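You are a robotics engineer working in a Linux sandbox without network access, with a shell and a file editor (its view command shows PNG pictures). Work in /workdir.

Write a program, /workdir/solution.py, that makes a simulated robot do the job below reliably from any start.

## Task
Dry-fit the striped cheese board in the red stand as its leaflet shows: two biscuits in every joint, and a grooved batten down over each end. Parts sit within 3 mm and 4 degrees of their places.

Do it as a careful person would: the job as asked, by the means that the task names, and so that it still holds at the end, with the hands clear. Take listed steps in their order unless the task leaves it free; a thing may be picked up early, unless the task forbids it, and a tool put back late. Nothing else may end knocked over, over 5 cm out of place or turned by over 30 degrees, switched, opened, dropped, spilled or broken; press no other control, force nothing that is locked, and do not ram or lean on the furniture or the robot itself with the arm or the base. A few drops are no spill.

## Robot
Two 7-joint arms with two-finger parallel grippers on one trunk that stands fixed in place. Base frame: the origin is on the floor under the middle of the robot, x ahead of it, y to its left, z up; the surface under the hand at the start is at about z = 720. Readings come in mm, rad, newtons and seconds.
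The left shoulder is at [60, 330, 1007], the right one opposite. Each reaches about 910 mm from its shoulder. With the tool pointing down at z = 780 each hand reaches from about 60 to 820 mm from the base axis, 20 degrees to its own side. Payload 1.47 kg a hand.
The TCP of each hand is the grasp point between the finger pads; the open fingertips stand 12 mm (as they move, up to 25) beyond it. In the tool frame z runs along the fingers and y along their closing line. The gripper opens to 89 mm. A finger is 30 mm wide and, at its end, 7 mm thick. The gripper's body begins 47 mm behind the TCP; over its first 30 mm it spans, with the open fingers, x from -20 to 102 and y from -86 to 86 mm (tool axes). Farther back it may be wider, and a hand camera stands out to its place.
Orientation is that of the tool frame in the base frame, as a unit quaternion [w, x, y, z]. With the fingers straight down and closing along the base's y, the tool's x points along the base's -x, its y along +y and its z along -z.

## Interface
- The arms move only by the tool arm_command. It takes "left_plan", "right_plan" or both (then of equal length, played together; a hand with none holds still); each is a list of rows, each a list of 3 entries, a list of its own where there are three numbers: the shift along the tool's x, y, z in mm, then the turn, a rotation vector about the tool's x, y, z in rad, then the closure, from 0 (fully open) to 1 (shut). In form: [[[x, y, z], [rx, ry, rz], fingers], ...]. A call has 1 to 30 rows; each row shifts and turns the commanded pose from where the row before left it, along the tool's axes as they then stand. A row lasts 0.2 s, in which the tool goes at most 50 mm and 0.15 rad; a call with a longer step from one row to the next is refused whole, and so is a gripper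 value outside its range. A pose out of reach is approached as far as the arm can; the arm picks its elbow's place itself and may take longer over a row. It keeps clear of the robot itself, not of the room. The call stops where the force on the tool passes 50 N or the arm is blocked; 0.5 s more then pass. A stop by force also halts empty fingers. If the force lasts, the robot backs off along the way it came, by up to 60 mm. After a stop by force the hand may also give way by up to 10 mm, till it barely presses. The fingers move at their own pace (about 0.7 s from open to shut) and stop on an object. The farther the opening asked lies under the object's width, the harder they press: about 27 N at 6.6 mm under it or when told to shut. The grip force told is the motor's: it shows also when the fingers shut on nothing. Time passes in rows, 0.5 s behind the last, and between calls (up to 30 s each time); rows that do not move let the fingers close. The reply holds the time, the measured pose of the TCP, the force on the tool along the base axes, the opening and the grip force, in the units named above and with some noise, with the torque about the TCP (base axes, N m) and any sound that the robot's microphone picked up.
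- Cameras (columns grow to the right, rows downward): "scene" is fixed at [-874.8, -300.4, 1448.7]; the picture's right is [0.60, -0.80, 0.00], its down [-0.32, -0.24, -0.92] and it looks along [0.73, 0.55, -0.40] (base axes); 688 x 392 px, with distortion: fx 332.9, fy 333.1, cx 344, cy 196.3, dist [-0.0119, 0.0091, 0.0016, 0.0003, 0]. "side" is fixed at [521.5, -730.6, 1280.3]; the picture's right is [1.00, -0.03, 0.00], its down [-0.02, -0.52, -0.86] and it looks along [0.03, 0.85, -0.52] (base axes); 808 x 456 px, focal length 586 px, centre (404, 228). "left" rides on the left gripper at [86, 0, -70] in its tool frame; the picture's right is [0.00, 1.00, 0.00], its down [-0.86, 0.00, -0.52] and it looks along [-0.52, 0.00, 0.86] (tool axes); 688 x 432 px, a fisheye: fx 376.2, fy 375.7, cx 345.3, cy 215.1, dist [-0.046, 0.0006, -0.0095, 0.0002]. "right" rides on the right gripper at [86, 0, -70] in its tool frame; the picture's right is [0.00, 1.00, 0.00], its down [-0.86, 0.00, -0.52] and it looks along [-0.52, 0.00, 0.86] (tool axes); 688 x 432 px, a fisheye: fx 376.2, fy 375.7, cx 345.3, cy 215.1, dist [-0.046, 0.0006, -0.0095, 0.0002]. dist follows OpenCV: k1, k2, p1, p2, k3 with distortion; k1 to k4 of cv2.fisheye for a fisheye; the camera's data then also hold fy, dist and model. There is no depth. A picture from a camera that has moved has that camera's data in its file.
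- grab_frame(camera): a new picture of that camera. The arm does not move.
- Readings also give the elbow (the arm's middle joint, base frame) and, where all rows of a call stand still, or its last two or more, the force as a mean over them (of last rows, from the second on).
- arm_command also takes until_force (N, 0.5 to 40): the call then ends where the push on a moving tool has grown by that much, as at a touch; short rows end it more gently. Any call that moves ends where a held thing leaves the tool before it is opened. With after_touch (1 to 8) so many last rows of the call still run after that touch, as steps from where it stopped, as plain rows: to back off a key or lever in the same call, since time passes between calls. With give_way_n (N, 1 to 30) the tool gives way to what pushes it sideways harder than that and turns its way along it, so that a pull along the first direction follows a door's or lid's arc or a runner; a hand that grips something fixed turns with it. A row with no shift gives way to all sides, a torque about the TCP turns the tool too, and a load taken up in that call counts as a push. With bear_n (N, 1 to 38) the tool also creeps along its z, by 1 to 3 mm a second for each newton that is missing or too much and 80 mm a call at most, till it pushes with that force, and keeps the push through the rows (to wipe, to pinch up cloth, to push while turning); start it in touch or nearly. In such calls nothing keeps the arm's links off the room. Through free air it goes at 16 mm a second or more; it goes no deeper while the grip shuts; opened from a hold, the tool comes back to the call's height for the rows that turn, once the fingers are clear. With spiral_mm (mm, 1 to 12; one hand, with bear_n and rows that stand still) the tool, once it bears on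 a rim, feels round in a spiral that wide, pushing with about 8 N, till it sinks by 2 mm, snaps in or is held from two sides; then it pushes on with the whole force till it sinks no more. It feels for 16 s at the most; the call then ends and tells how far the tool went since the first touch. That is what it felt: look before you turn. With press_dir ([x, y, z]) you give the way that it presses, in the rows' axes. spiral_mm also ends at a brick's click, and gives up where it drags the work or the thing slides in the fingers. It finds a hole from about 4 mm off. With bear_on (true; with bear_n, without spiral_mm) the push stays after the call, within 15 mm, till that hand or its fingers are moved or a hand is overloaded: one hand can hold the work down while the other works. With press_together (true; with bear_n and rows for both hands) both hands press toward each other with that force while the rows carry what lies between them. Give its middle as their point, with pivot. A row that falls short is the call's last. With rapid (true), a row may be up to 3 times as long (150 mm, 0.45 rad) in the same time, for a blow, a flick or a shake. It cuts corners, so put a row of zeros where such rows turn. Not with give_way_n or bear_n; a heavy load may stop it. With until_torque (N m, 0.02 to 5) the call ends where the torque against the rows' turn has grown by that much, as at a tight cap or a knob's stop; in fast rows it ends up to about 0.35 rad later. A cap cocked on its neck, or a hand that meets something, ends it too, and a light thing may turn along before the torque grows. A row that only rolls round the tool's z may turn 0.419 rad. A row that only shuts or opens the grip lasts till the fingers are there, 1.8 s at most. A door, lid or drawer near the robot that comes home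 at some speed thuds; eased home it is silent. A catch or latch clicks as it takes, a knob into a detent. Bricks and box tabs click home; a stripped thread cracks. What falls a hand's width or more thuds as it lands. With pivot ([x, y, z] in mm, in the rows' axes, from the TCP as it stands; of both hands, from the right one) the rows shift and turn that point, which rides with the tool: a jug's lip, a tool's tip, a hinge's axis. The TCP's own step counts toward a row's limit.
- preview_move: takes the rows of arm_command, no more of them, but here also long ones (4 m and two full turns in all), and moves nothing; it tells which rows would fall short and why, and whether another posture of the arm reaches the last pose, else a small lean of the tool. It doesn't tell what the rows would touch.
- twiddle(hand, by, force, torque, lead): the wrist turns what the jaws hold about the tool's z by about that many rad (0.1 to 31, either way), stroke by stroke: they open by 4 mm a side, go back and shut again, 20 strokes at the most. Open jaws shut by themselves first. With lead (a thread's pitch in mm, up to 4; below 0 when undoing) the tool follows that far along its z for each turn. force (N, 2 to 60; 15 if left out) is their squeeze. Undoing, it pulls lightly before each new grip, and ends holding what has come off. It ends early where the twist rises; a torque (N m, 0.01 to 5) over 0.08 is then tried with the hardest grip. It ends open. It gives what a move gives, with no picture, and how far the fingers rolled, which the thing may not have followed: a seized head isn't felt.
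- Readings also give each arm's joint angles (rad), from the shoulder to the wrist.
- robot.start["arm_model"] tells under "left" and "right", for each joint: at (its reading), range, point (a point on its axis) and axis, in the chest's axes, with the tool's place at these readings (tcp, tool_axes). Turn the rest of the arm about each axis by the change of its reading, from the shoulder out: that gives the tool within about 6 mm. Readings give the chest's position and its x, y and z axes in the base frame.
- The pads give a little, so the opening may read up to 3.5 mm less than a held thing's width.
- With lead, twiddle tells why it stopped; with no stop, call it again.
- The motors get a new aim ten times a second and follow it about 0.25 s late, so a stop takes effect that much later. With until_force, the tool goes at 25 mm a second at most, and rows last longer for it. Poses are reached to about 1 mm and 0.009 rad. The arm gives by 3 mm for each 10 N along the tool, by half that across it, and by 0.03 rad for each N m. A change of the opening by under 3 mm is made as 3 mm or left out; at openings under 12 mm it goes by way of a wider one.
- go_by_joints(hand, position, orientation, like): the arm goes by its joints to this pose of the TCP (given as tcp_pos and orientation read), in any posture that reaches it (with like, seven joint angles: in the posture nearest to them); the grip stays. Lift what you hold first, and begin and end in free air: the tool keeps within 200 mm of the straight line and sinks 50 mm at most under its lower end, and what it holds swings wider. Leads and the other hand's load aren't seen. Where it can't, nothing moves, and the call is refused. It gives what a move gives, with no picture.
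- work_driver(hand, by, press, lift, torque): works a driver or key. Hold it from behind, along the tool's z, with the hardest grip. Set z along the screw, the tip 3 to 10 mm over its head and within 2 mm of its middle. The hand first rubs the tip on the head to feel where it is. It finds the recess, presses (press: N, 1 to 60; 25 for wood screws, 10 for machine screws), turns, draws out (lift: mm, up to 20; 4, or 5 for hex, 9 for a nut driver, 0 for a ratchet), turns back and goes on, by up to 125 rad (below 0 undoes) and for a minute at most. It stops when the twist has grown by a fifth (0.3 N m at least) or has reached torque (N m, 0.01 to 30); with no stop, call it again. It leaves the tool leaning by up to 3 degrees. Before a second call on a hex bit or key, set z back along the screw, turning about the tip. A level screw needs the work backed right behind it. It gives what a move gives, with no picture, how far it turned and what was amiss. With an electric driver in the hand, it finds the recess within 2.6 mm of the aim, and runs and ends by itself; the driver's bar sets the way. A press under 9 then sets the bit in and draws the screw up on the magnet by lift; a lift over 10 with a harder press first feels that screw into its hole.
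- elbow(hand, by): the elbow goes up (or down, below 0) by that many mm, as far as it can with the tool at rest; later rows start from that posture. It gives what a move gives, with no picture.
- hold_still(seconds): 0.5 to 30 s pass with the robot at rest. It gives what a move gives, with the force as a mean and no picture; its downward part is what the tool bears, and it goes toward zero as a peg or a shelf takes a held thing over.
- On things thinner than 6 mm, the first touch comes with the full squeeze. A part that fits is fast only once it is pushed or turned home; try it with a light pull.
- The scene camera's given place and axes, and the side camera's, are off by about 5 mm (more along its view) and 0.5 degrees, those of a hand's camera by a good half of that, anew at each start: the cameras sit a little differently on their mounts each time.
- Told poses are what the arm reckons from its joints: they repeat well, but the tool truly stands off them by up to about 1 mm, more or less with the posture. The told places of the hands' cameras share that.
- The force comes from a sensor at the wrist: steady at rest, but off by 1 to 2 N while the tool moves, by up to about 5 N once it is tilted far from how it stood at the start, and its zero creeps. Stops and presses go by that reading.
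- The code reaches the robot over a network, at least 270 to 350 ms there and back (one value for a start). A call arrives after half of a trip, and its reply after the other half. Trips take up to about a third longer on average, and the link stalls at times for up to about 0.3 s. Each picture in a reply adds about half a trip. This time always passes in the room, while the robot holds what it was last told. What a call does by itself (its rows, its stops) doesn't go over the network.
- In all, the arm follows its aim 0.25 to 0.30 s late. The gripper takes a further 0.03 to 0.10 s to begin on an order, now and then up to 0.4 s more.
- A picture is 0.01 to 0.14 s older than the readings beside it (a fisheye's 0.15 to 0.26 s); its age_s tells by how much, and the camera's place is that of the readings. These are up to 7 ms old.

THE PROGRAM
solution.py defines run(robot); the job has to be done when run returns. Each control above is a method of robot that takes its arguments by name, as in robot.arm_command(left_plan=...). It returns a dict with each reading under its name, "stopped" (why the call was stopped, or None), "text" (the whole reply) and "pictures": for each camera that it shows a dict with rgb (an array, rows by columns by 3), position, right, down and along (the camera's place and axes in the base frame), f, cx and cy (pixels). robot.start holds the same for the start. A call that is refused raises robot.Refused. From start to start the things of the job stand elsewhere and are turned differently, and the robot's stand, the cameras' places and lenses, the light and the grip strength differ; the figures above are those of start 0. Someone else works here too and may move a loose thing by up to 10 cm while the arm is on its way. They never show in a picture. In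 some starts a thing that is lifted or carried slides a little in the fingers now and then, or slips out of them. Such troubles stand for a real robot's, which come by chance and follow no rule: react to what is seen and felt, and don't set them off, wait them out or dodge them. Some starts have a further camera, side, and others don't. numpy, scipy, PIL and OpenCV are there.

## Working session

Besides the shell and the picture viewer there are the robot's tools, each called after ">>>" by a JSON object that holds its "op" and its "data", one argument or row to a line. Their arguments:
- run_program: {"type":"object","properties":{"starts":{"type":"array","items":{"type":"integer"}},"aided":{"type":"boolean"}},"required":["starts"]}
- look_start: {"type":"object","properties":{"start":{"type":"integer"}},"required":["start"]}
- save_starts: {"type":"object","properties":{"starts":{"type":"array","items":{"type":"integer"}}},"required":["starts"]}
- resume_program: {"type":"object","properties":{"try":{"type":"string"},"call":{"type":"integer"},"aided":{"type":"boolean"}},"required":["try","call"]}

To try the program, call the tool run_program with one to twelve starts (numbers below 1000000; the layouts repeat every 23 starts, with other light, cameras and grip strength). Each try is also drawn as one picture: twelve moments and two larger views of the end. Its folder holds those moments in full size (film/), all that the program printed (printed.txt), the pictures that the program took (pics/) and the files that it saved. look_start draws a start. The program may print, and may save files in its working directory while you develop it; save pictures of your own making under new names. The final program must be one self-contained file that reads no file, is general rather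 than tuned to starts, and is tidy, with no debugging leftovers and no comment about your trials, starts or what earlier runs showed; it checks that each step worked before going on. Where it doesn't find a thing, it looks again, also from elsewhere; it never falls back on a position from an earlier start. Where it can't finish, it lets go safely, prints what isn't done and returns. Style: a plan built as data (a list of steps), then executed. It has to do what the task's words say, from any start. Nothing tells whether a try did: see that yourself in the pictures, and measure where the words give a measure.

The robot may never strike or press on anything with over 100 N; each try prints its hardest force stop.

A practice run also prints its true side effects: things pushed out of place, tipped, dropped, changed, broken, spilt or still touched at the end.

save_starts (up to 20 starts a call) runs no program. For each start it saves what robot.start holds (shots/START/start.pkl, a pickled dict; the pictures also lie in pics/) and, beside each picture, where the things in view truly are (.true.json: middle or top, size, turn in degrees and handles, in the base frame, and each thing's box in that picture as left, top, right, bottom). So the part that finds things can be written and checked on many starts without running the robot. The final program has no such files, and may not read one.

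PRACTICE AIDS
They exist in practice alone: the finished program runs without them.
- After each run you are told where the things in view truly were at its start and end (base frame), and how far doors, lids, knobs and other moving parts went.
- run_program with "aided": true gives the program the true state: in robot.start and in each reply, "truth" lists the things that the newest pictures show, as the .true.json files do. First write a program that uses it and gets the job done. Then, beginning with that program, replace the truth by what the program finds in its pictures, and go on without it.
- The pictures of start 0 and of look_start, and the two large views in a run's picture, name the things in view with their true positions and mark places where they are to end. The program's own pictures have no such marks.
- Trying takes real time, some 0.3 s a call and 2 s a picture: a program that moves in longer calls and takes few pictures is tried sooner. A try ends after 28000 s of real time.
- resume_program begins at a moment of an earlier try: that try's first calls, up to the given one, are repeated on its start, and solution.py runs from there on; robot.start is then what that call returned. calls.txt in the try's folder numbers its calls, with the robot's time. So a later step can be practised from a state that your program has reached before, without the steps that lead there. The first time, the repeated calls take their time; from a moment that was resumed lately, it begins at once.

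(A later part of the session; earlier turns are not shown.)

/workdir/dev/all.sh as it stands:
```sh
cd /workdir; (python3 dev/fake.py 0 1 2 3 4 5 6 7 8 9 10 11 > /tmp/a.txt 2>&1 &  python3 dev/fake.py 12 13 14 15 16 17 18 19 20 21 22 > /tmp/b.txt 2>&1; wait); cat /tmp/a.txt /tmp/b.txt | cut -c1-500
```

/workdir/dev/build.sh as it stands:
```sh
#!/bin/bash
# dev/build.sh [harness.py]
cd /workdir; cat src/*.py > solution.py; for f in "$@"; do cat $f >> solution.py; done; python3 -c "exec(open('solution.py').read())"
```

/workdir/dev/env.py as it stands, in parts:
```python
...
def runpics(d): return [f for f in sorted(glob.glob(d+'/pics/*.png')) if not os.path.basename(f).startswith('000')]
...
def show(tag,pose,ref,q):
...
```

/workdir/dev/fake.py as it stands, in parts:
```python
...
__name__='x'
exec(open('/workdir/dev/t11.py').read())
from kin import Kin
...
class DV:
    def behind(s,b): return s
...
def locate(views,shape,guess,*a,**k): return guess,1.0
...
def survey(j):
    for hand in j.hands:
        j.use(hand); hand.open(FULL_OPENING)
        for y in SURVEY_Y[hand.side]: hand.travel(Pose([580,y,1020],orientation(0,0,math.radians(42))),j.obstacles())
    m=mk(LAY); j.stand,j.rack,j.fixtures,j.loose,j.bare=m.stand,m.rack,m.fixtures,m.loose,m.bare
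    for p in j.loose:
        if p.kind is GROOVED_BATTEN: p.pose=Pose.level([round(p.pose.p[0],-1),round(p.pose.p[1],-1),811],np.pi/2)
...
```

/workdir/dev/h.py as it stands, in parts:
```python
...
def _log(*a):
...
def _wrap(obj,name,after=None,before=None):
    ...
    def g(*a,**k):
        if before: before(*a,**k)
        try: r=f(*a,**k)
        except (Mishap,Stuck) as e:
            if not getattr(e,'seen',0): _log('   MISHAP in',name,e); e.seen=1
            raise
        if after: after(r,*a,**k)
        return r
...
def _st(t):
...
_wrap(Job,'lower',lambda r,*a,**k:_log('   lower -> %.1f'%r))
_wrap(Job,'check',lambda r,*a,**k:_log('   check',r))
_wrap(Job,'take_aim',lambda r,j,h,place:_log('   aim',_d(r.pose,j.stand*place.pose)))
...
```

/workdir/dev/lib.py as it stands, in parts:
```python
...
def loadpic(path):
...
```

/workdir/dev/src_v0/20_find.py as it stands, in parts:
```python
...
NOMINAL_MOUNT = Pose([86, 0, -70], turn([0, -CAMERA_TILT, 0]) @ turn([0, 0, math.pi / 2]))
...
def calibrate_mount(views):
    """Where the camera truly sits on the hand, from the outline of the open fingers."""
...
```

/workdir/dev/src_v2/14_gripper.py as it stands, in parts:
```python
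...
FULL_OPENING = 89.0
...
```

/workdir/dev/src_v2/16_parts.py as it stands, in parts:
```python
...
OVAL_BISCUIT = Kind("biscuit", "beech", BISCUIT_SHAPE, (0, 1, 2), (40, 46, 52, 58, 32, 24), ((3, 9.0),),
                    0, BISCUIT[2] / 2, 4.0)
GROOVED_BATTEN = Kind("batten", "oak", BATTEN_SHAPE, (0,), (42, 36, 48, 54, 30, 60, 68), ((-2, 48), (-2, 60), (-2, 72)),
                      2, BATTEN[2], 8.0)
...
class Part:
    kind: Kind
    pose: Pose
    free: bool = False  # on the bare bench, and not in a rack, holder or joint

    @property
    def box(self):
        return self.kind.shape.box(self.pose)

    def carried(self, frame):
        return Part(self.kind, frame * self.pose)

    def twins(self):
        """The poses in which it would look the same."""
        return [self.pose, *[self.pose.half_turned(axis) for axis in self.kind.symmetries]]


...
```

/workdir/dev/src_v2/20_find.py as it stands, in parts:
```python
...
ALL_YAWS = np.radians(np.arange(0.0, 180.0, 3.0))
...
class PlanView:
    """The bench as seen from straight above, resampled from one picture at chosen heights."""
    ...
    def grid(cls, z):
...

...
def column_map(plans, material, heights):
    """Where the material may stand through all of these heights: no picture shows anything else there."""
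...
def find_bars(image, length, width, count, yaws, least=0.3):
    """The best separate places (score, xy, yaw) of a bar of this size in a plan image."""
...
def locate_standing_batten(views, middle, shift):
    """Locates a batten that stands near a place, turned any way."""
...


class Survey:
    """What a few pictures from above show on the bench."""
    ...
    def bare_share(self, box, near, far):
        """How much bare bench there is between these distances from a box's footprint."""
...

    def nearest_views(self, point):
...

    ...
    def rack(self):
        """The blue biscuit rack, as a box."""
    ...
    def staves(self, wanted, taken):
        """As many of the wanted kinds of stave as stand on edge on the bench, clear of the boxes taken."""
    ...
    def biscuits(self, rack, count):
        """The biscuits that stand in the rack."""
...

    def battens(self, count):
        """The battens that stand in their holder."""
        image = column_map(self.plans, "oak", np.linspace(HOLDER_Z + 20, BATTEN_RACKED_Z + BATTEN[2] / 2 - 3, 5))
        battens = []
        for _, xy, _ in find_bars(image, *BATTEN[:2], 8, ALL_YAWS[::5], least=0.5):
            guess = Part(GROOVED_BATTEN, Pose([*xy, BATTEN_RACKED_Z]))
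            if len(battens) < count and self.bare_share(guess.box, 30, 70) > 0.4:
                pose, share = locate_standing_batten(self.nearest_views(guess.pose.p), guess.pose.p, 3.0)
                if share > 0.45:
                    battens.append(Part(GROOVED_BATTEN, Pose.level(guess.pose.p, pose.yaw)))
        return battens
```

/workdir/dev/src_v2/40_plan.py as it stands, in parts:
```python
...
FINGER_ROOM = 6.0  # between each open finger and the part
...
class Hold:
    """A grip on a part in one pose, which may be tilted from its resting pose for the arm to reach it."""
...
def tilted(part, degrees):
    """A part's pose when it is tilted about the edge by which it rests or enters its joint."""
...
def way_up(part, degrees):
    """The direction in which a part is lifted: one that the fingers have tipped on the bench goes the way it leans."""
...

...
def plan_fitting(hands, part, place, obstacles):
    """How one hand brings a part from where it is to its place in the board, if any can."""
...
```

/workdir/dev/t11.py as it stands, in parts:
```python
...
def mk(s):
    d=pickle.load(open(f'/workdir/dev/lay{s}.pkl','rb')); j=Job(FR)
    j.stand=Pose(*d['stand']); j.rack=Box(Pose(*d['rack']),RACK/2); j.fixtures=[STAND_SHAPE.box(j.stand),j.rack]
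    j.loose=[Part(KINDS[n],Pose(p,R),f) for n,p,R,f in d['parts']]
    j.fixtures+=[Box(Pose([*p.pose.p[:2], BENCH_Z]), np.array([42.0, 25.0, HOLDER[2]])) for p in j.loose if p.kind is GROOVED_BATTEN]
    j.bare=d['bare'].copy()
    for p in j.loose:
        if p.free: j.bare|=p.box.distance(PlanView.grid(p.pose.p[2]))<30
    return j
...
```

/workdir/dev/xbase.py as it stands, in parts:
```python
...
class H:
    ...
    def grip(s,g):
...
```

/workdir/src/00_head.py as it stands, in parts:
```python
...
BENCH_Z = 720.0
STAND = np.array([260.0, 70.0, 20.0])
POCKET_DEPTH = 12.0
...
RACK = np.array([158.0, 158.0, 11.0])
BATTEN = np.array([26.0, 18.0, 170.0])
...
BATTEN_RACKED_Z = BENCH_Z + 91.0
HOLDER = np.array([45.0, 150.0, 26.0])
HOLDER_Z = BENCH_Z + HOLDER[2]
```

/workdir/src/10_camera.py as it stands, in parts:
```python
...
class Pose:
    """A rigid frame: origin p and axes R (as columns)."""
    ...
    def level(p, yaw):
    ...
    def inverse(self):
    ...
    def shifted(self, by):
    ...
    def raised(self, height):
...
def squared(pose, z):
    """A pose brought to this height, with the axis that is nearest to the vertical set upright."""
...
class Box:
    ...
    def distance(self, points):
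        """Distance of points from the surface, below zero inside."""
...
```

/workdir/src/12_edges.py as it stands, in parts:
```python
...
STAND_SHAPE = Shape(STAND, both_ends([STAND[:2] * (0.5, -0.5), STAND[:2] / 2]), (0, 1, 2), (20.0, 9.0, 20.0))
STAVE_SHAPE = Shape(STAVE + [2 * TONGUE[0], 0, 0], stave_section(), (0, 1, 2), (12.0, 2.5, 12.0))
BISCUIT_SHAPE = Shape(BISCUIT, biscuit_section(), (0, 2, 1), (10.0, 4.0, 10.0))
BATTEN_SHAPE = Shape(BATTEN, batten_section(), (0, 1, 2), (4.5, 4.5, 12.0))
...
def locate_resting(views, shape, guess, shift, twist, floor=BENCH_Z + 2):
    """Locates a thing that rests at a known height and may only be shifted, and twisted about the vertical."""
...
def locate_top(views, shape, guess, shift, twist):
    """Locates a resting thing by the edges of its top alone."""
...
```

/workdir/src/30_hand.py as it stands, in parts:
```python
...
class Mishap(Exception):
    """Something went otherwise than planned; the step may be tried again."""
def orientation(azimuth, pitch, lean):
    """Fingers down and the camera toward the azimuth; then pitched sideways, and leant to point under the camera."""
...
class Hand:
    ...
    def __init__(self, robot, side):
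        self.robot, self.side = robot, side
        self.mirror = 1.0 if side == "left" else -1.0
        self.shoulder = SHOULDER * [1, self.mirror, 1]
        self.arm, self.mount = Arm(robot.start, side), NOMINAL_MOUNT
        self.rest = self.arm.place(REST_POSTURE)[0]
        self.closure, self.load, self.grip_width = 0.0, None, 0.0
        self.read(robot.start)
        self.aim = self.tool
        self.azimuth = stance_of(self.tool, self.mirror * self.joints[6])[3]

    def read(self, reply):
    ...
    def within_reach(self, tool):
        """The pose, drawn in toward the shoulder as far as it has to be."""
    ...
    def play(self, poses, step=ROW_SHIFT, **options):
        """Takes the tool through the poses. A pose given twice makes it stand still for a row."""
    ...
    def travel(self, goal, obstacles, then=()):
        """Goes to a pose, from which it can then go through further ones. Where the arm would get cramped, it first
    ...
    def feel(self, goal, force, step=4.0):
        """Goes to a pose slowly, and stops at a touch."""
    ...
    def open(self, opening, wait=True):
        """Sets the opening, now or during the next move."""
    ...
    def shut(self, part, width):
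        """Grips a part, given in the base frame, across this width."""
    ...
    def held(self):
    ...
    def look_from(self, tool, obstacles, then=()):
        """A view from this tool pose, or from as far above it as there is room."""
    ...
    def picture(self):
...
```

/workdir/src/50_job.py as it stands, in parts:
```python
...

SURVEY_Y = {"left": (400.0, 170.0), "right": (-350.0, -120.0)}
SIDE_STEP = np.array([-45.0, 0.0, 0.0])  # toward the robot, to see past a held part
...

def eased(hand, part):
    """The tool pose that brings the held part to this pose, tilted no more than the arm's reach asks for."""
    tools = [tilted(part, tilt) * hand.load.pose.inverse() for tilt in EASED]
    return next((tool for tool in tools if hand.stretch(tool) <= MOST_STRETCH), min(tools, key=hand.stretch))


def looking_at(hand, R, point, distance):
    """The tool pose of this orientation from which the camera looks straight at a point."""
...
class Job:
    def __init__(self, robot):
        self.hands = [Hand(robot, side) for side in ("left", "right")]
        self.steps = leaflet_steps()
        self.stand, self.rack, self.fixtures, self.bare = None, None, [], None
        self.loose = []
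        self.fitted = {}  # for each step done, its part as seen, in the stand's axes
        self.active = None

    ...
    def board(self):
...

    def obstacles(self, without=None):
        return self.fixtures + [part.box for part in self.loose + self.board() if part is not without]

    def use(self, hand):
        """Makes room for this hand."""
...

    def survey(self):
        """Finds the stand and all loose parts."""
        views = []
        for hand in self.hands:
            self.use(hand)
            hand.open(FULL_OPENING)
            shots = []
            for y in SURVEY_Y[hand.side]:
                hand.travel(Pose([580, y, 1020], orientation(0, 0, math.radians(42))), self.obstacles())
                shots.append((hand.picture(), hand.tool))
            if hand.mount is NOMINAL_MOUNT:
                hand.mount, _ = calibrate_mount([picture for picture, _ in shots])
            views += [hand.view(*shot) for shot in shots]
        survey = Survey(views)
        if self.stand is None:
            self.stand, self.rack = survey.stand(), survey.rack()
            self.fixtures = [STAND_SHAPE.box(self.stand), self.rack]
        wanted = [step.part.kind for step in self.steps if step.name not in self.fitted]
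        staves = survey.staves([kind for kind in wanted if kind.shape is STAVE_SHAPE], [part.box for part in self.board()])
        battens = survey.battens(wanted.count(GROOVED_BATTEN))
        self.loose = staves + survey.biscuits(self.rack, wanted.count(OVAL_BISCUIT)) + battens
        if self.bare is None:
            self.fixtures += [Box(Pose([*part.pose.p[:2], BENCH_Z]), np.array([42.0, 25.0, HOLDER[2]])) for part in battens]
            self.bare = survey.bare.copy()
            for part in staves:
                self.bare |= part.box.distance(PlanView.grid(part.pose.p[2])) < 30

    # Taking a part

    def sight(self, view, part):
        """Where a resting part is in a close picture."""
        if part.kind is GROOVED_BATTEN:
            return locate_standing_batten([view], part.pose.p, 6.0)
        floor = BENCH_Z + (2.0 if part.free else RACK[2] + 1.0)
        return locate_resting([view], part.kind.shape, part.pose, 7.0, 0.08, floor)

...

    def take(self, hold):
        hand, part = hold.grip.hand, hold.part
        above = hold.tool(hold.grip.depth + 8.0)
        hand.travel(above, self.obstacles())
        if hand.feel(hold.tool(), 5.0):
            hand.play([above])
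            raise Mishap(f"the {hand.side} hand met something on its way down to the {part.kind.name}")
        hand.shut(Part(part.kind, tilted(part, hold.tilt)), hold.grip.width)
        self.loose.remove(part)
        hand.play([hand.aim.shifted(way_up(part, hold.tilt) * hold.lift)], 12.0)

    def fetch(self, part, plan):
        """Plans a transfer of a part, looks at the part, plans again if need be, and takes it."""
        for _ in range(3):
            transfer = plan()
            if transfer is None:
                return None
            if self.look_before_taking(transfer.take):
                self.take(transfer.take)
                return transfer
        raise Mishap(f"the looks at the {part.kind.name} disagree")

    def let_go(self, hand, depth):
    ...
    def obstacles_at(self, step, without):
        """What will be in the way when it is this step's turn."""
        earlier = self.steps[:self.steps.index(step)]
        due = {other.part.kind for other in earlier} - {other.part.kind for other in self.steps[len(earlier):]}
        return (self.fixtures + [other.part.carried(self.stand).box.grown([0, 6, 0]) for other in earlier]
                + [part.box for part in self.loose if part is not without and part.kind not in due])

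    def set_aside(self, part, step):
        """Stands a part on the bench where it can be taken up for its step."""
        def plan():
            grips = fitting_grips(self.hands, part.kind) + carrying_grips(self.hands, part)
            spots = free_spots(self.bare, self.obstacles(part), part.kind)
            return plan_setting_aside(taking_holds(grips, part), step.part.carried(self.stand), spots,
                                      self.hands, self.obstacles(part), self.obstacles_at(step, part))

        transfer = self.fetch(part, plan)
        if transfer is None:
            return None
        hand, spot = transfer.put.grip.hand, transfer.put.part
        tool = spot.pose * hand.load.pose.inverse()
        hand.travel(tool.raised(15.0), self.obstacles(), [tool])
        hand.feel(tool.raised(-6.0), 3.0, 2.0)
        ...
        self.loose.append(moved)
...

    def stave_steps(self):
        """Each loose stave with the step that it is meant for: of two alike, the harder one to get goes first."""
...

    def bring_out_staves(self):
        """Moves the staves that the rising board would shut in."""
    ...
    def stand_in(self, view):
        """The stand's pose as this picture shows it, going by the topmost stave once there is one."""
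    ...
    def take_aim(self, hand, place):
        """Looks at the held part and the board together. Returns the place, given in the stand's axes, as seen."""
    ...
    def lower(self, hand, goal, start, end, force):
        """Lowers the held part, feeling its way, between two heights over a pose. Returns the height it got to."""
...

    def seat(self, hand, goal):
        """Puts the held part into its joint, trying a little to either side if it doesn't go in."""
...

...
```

```bash
cd /workdir; python3 - <<'E'
def sub(f,a,b,n=1):
    s=open(f).read(); assert s.count(a)>=1,(f,a); open(f,'w').write(s.replace(a,b) if n==0 else s.replace(a,b,n))
def cut(f,a,b,new):
    s=open(f).read(); i=s.index(a); j=s.index(b,i) if b else len(s); open(f,'w').write(s[:i]+new+s[j:])
f='src/50_job.py'
cut(f,'SURVEY_Y =','def eased','''# Where the hands look from: x, y, z and lean in degrees. The later rounds are for what the first doesn't show.
SURVEY_ROUNDS = [{"left": [(580, 400, 1020, 42), (580, 170, 1020, 42)], "right": [(580, -350, 1020, 42), (580, -120, 1020, 42)]},
                 {"left": [(690, 330, 1010, 36), (520, 60, 980, 30)], "right": [(690, -250, 1040, 36), (520, -250, 980, 30)]}]
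SIDE_STEP = np.array([-45.0, 0.0, 0.0])  # toward the robot, to see past a held part
SEARCH = ((0, 0), (0, 0.8), (0, -0.8), (0, 1.6), (0, -1.6))  # along and across the board, where a part doesn't go in
BATTEN_SEARCH = (*SEARCH[:3], (1.2, 0), (-1.2, 0), *SEARCH[3:], (1.2, 1), (1.2, -1))
BATTEN_STAND_OFF = 2.5
TOLERANCE = {STAVE_SHAPE: 1.6, BISCUIT_SHAPE: 2.3, BATTEN_SHAPE: 3.0}  # beyond which a part is set right
ATTEMPTS = 5


''')
cut(f,'    def survey(self):','    # Taking a part','''    def overview(self, hand, stations):
        """Views of the bench from above. The first ones also show where the camera sits on the hand."""
        self.use(hand)
        hand.open(FULL_OPENING)
        shots = []
        for *point, lean in stations:
            hand.travel(Pose(point, orientation(0, 0, math.radians(lean))), self.obstacles())
            shots.append((hand.picture(), hand.tool))
        if hand.mount is NOMINAL_MOUNT:
            mount, share = calibrate_mount([picture for picture, _ in shots])
            if share < 0.5:
                raise Mishap(f"the {hand.side} camera does not show the fingers clearly")
            hand.mount = mount
        return [hand.view(*shot).behind([part.box for part in self.board()]) for shot in shots]

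    def survey(self):
        """Finds the stand and the parts that are not in it yet. If any is missing, it looks again from elsewhere."""
        views, wanted = [], [step.part.kind for step in self.steps if step.name not in self.fitted]
        for stations in SURVEY_ROUNDS:
            for hand in sorted(self.hands, key=lambda hand: hand is not self.active):
                views += self.overview(hand, stations[hand.side])
            survey = Survey(views)
            self.stand, self.rack = self.stand or survey.stand(), self.rack or survey.rack()
            if self.stand and self.rack:
                self.loose = survey.parts(wanted, self.rack, self.holder, [part.box for part in self.board()])
                if len(self.loose) == len(wanted):
                    break
        if not (self.stand and self.rack):
            raise Mishap("the stand or the biscuit rack is not to be seen")
        self.holder = self.holder or holder_of([part for part in self.loose if part.kind is GROOVED_BATTEN])
        self.bare |= survey.bare
        for part in self.loose:
            self.bare |= part.free & (part.box.distance(PlanView.grid(part.pose.p[2])) < 30)

    def recover(self):
        """After a mishap: empties the hand, draws it back and finds all parts anew."""
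        self.clear_hand()
        self.survey()

    def clear_hand(self):
        hand = self.active
        if hand and hand.load:
            self.put_back(hand)
        elif hand:
            hand.open(hand.opening + 2 * FINGER_ROOM if hand.closure == 1.0 and hand.opening > 1.0 else hand.opening)
            hand.play([hand.within_reach(hand.aim.raised(70.0))], 20.0)

''')
sub(f,"self.stand, self.rack, self.fixtures, self.bare = None, None, [], None","self.stand, self.rack, self.holder = None, None, None\n        self.bare = np.zeros((len(PlanView.X), len(PlanView.Y)), bool)")
sub(f,'''    def obstacles(self, without=None):
        return self.fixtures +''','''    def fixtures(self):
        return [box for box in (self.stand and STAND_SHAPE.box(self.stand), self.rack, self.holder) if box]

    def obstacles(self, without=None):
        return self.fixtures() +''')
sub(f,"return (self.fixtures + [other","return (self.fixtures() + [other")
cut(f,'    def take(self, hold):','    def fetch(','''    def take(self, hold):
        """Goes over the part, makes sure that it is still there, grips it and lifts it."""
        hand, part = hold.grip.hand, hold.part
        above = hold.tool(hold.grip.depth + 8.0)
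        hand.travel(above, self.obstacles())
        pose, share = locate_resting([hand.view()], part.kind.shape, part.pose, 5.0, 0.04, part.floor)
        if share < 0.3 or np.linalg.norm((pose.p - part.pose.p)[:2]) > 4.0:
            raise Mishap(f"the {part.kind.name} has been moved")
        self.grasp(hold)
        self.loose.remove(part)
        hand.origin = hold
        hand.play([hand.aim.shifted(way_up(part, hold.tilt) * hold.lift)], 12.0)

    def grasp(self, hold):
        hand, part = hold.grip.hand, hold.part
        if hand.feel(hold.tool(), 5.0):
            raise Mishap(f"the {hand.side} hand met something on its way down to the {part.kind.name}")
        hand.shut(Part(part.kind, tilted(part, hold.tilt)), hold.grip.width)

''')
sub(f,'''        floor = BENCH_Z + (2.0 if part.free else RACK[2] + 1.0)
        return locate_resting([view], part.kind.shape, part.pose, 7.0, 0.08, floor)''','''        return locate_resting([view], part.kind.shape, part.pose, 7.0, 0.08, part.floor)''')
cut(f,'        hand, spot = transfer.put.grip.hand, transfer.put.part\n','    def stave_steps','''        return self.set_down(transfer.put)

    def set_down(self, hold):
        hand, spot = hold.grip.hand, hold.part
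        tool = tilted(spot, hold.tilt) * hand.load.pose.inverse()
        hand.travel(tool.raised(15.0), self.obstacles(), [tool])
        hand.feel(tool.raised(-6.0), 3.0, 2.0)
        moved = Part(spot.kind, squared(hand.held().pose, spot.pose.p[2]), free=True)
        self.loose.append(moved)
        self.let_go(hand, hold.grip.depth)
        return moved

    def put_back(self, hand):
        """Puts the held part back where it came from."""
        hold, kind = hand.origin, hand.load.kind
        hand.play([hand.within_reach(hand.aim.raised(min(kind.travel + 20.0, 1100.0 - hand.aim.p[2])))], 12.0)
        if hold.part.free:
            self.set_down(hold)
        else:
            hand.travel(eased(hand, Part(kind, hold.part.pose.raised(30.0))), self.obstacles())
            self.search(hand, hold.part, 26.0, SEARCH)
            self.let_go(hand, hold.grip.depth)

''')
cut(f,'    def seat(self','','''    def search(self, hand, goal, start, nudges):
        """Lowers the held part onto a pose, and tries a little beside it while it stops short."""
        for along, across in nudges:
            height = self.lower(hand, Part(goal.kind, goal.pose * Pose([along, across, 0])), start, -6.0, goal.kind.push)
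            if height < 4.0:
                return True
            start = min(start, height + 5.0)
        return False

    def seat(self, hand, goal):
        """Puts the held part into its joint. A batten slides down a little off the board and closes up at the foot."""
        kind, start = goal.kind, goal.kind.travel + 4.0
        if kind is not GROOVED_BATTEN:
            return self.search(hand, goal, start, SEARCH)
        foot = POCKET_DEPTH + 4.0
        for k, (_, across) in enumerate(SEARCH):
            off = Part(kind, goal.pose * Pose([-BATTEN_STAND_OFF - 0.5 * k, across, 0]))
            height = self.lower(hand, off, start, foot, kind.push)
            if height < foot + 3.0:
                return self.search(hand, goal, foot, BATTEN_SEARCH)
            start = height + 5.0
        return False

    def see_fitted(self, hand, step, goal, aside):
        """Looks at a part that has been put in. Returns it as seen and its offset from its place, or None."""
        kind = goal.kind
        top = goal.pose.raised(kind.shape.half[2]).p
        tool = looking_at(hand, hand.aim.R, top, 215.0 if kind.shape is STAVE_SHAPE else 170.0)
        view = hand.look_from(tool.shifted(SIDE_STEP * aside), self.obstacles() + [goal.box])
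        if kind.shape is STAVE_SHAPE:
            stand = locate_top([view.behind([part.box for part in self.board() + [goal]])], STAND_SHAPE, self.stand, 6.0, 0.025)[0]
        else:
            stand = self.stand_in(view.behind([goal.box]))
        place = min(Part(kind, stand * step.part.pose).twins(), key=lambda pose: np.linalg.norm(pose.R - goal.pose.R))
        if kind is OVAL_BISCUIT:
            pose, share = locate([view], kind.shape, place, [4, 0.6, 0, 0, 0, 0], [3, 0.4, 0.7, 0.02, 0.02, 0.004], place.p[2] - 1.0)
        else:
            pose, share = locate_top([view], kind.shape, place, 6.0, 0.03)
        return (Part(kind, squared(pose, goal.pose.p[2])), (pose.p - place.p) @ stand.R) if share > 0.4 else None

    def check(self, hold, step, goal):
        """Makes sure that a part sits in its place, and sets it right where two looks show that it doesn't."""
        hand, kind = hold.grip.hand, goal.kind
        for tries_left in (2, 1, 0):
            looks = []
            for aside in (2.0, 1.0) if kind is OVAL_BISCUIT else (0.0, 1.0):
                look = self.see_fitted(hand, step, goal, aside)
                if look and abs(look[1][0]) < (TOLERANCE[kind.shape] if tries_left else 3.0):
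                    self.fitted[step.name] = Part(kind, step.part.pose.shifted(look[1] * [1, 0, 0]))
                    return
                looks += [look] if look else []
            if not looks or not tries_left:
                break
            seen, offset = looks[0]
            again = Hold(hold.grip, seen, hold.tilt, 0.0, 0.0)
            hand.travel(again.tool(hold.grip.depth + 8.0), self.obstacles())
            self.grasp(again)
            goal = Part(kind, seen.pose.shifted(-offset[0] * self.stand.R[:, 0]))
            hand.play([hand.aim.raised(4.0)])
            self.lower(hand, goal, 4.0, -6.0, kind.push)
            self.let_go(hand, hold.grip.depth)
        raise Mishap(f"the {kind.name} is not seen in its place")

    def fetch_for(self, step):
        """Gets a part for this step into a hand that can fit it."""
        kind, place = step.part.kind, step.part.carried(self.stand)
        parts = [part for part in self.loose if part.kind is kind]
        parts.sort(key=lambda part: part.pose.p[0] * (1 if kind is GROOVED_BATTEN else -1))
        if not parts:
            raise Mishap(f"no {kind.name} is to be seen")
        transfer = None
        for part in parts:
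            transfer = transfer or self.fetch(part, lambda: plan_fitting(self.hands, part, place, self.obstacles(part)))
        if transfer is None:
            part = self.set_aside(parts[0], step)
            transfer = part and self.fetch(part, lambda: plan_fitting(self.hands, part, place, self.obstacles(part)))
        if transfer is None:
            raise Mishap(f"no hand can fit the {kind.name}")
        return transfer.put

    def fit(self, step):
        """Fetches a part for this step, puts it in and checks it."""
        if step.part.kind.shape is STAVE_SHAPE:
            self.bring_out_staves()
        hold = self.fetch_for(step)
        hand = hold.grip.hand
        for _ in range(2):
            goal = self.take_aim(hand, hold.part.carried(self.stand.inverse()))
            if self.seat(hand, goal):
                self.let_go(hand, hold.grip.depth)
                return self.check(hold, step, goal)
            hand.play([eased(hand, Part(goal.kind, goal.pose.raised(goal.kind.travel + 10.0)))], 12.0)
        raise Mishap(f"the {goal.kind.name} does not go in")


def run(robot):
    job = Job(robot)
    plan = [("bring the hands to the bench", job.get_ready),
            ("find the parts", job.survey),
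            *[(f"fit {step.name}", functools.partial(job.fit, step)) for step in job.steps],
            ("take the hands away", job.get_ready)]
    for name, action in plan:
        for attempt in range(ATTEMPTS):
            try:
                if attempt:
                    job.recover()
                action()
                break
            except Mishap as trouble:
                print(f"{name}: {trouble}")
        else:
            print(f"Not done: {name}")
            return
''')
sub('src/30_hand.py',"self.closure, self.load, self.grip_width = 0.0, None, 0.0","self.closure, self.load, self.grip_width, self.origin = 0.0, None, 0.0, None")
f='src/16_parts.py'
sub(f,'''    def carried(self, frame):
        return Part(self.kind, frame * self.pose)
''','''    @property
    def floor(self):
        """The height from which it is in sight."""
        return 2.0 + (BENCH_Z if self.free else HOLDER_Z if self.kind is GROOVED_BATTEN else BENCH_Z + RACK[2] - 1.0)

    def carried(self, frame):
        return Part(self.kind, frame * self.pose)
''')
f='src/20_find.py'
cut(f,'    def battens(self','','''    def battens(self, count, holder, taken):
        """The battens that stand in their holder or on the bench."""
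        image = column_map(self.plans, "oak", np.linspace(HOLDER_Z + 20, BENCH_Z + BATTEN[2] - 3, 5))
        battens = []
        for _, xy, _ in find_bars(image, *BATTEN[:2], 8, ALL_YAWS[::5], least=0.5):
            free = holder is not None and holder.distance([*xy, holder.pose.p[2]]) > 0
            guess = Part(GROOVED_BATTEN, Pose([*xy, BENCH_Z + BATTEN[2] / 2 if free else BATTEN_RACKED_Z]))
            apart = all(box.distance(guess.pose.p) > 20 for box in taken)
            if len(battens) < count and apart and self.bare_share(guess.box, 30, 70) > 0.3:
                pose, share = locate_standing_batten(self.nearest_views(guess.pose.p), guess.pose.p, 3.0)
                if share > 0.45:
                    battens.append(Part(GROOVED_BATTEN, Pose.level(guess.pose.p, pose.yaw), free))
        return battens

    def parts(self, wanted, rack, holder, taken):
        """As many of the wanted parts as are to be seen."""
        return (self.staves([kind for kind in wanted if kind.shape is STAVE_SHAPE], taken)
                + self.biscuits(rack, wanted.count(OVAL_BISCUIT)) + self.battens(wanted.count(GROOVED_BATTEN), holder, taken))


def holder_of(battens):
    """The block in which two battens stand."""
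    if len(battens) < 2:
        return None
    a, b = (batten.pose.p[:2] for batten in battens)
    return Box(Pose.level([*(a + b) / 2, HOLDER_Z - HOLDER[2] / 2], math.atan2(*(b - a)[::-1])), HOLDER / 2)


''')
sub('src/00_head.py','HOLDER = np.array([45.0, 150.0, 26.0])','HOLDER = np.array([154.0, 50.0, 26.0])')
f='dev/h.py'
sub(f,'except (Mishap,Stuck) as e','except Mishap as e')
sub(f,"_wrap(Job,'check',lambda r,*a,**k:_log('   check',r))","_wrap(Job,'see_fitted',lambda r,*a,**k:_log('   check',r and r[1]))\n_wrap(Job,'check'); _wrap(Job,'put_back',None,lambda j,h:_log('PUTBACK'))\n_wrap(Job,'recover',None,lambda j:_log('RECOVER',j.active.side,_st(j.active.tool),'w',j.active.opening))")
f='dev/t11.py'
cut(f,"; j.fixtures=[STAND","    j.loose=","\n")
cut(f,"    j.fixtures+=","    j.bare=","    j.holder=holder_of([p for p in j.loose if p.kind is GROOVED_BATTEN])\n")
f='dev/fake.py'
sub(f,"for y in SURVEY_Y[hand.side]: hand.travel(Pose([580,y,1020],orientation(0,0,math.radians(42))),j.obstacles())","for *p,le in SURVEY_ROUNDS[0][hand.side]: hand.travel(Pose(p,orientation(0,0,math.radians(le))),j.obstacles())")
sub(f,"j.stand,j.rack,j.fixtures,j.loose,j.bare=m.stand,m.rack,m.fixtures,m.loose,m.bare","j.stand,j.rack,j.holder,j.loose,j.bare=m.stand,m.rack,m.holder,m.loose,m.bare")
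E
bash dev/all.sh | grep -E "REF|SHORT|Not|:|rror" | cut -c1-250 | head; python3 - <<'E'
exec(open('/workdir/dev/env.py').read())
for s in (0,1,3,5,10,13,15,17,18,19,20):
    y0,log,tr=pickle.load(open(f'/workdir/runs/009_start{s}/log.pkl','rb')); fs=runpics(f'/workdir/runs/009_start{s}')
    print(s,[round(calibrate_mount([loadpic(f) for f,(h,_,_) in zip(fs,log) if h==k][:2])[1],2) for k in('left','right')],end='; ')
E
```

```text
Traceback (most recent call last):
  File "<stdin>", line 3, in <module>
ValueError: too many values to unpack (expected 3)
```

```bash
cd /workdir; python3 - <<'E'
exec(open('/workdir/dev/env.py').read())
for d in sorted(glob.glob('runs/013_*')+glob.glob('runs/009_*')):
    fs=runpics(d)
    print(d[9:],[round(calibrate_mount([loadpic(f) for f in fs if k in f][:2])[1],2) for k in('left','right')],end='; ')
E
dev/build.sh dev/h.py
```

```text
start0 [np.float64(0.93), np.float64(1.0)]; start1 [np.float64(1.0), np.float64(1.0)]; start10 [np.float64(1.0), np.float64(1.0)]; start11 [np.float64(1.0), np.float64(1.0)]; start13 [np.float64(1.0), np.float64(1.0)]; start14 [np.float64(0.97), np.float64(1.0)]; start15 [np.float64(1.0), np.float64(1.0)]; start17 [np.float64(0.97), np.float64(0.9)]; start18 [np.float64(1.0), np.float64(1.0)]; start19 [np.float64(0.97), np.float64(1.0)]; start20 [np.float64(0.97), np.float64(1.0)]; start3 [np.float64(0.9), np.float64(0.97)]; start5 [np.float64(0.97), np.float64(1.0)]; start1 [np.float64(1.0), np.float64(1.0)]; start11 [np.float64(1.0), np.float64(1.0)]; start2 [np.float64(1.0), np.float64(1.0)]; start4 [np.float64(0.87), np.float64(1.0)]; start6 [np.float64(0.87), np.float64(1.0)]; start7 [np.float64(0.87), np.float64(1.0)]; start8 [np.float64(0.97), np.float64(1.0)]; start9 [np.float64(0.97), np.float64(1.0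)]; 
```

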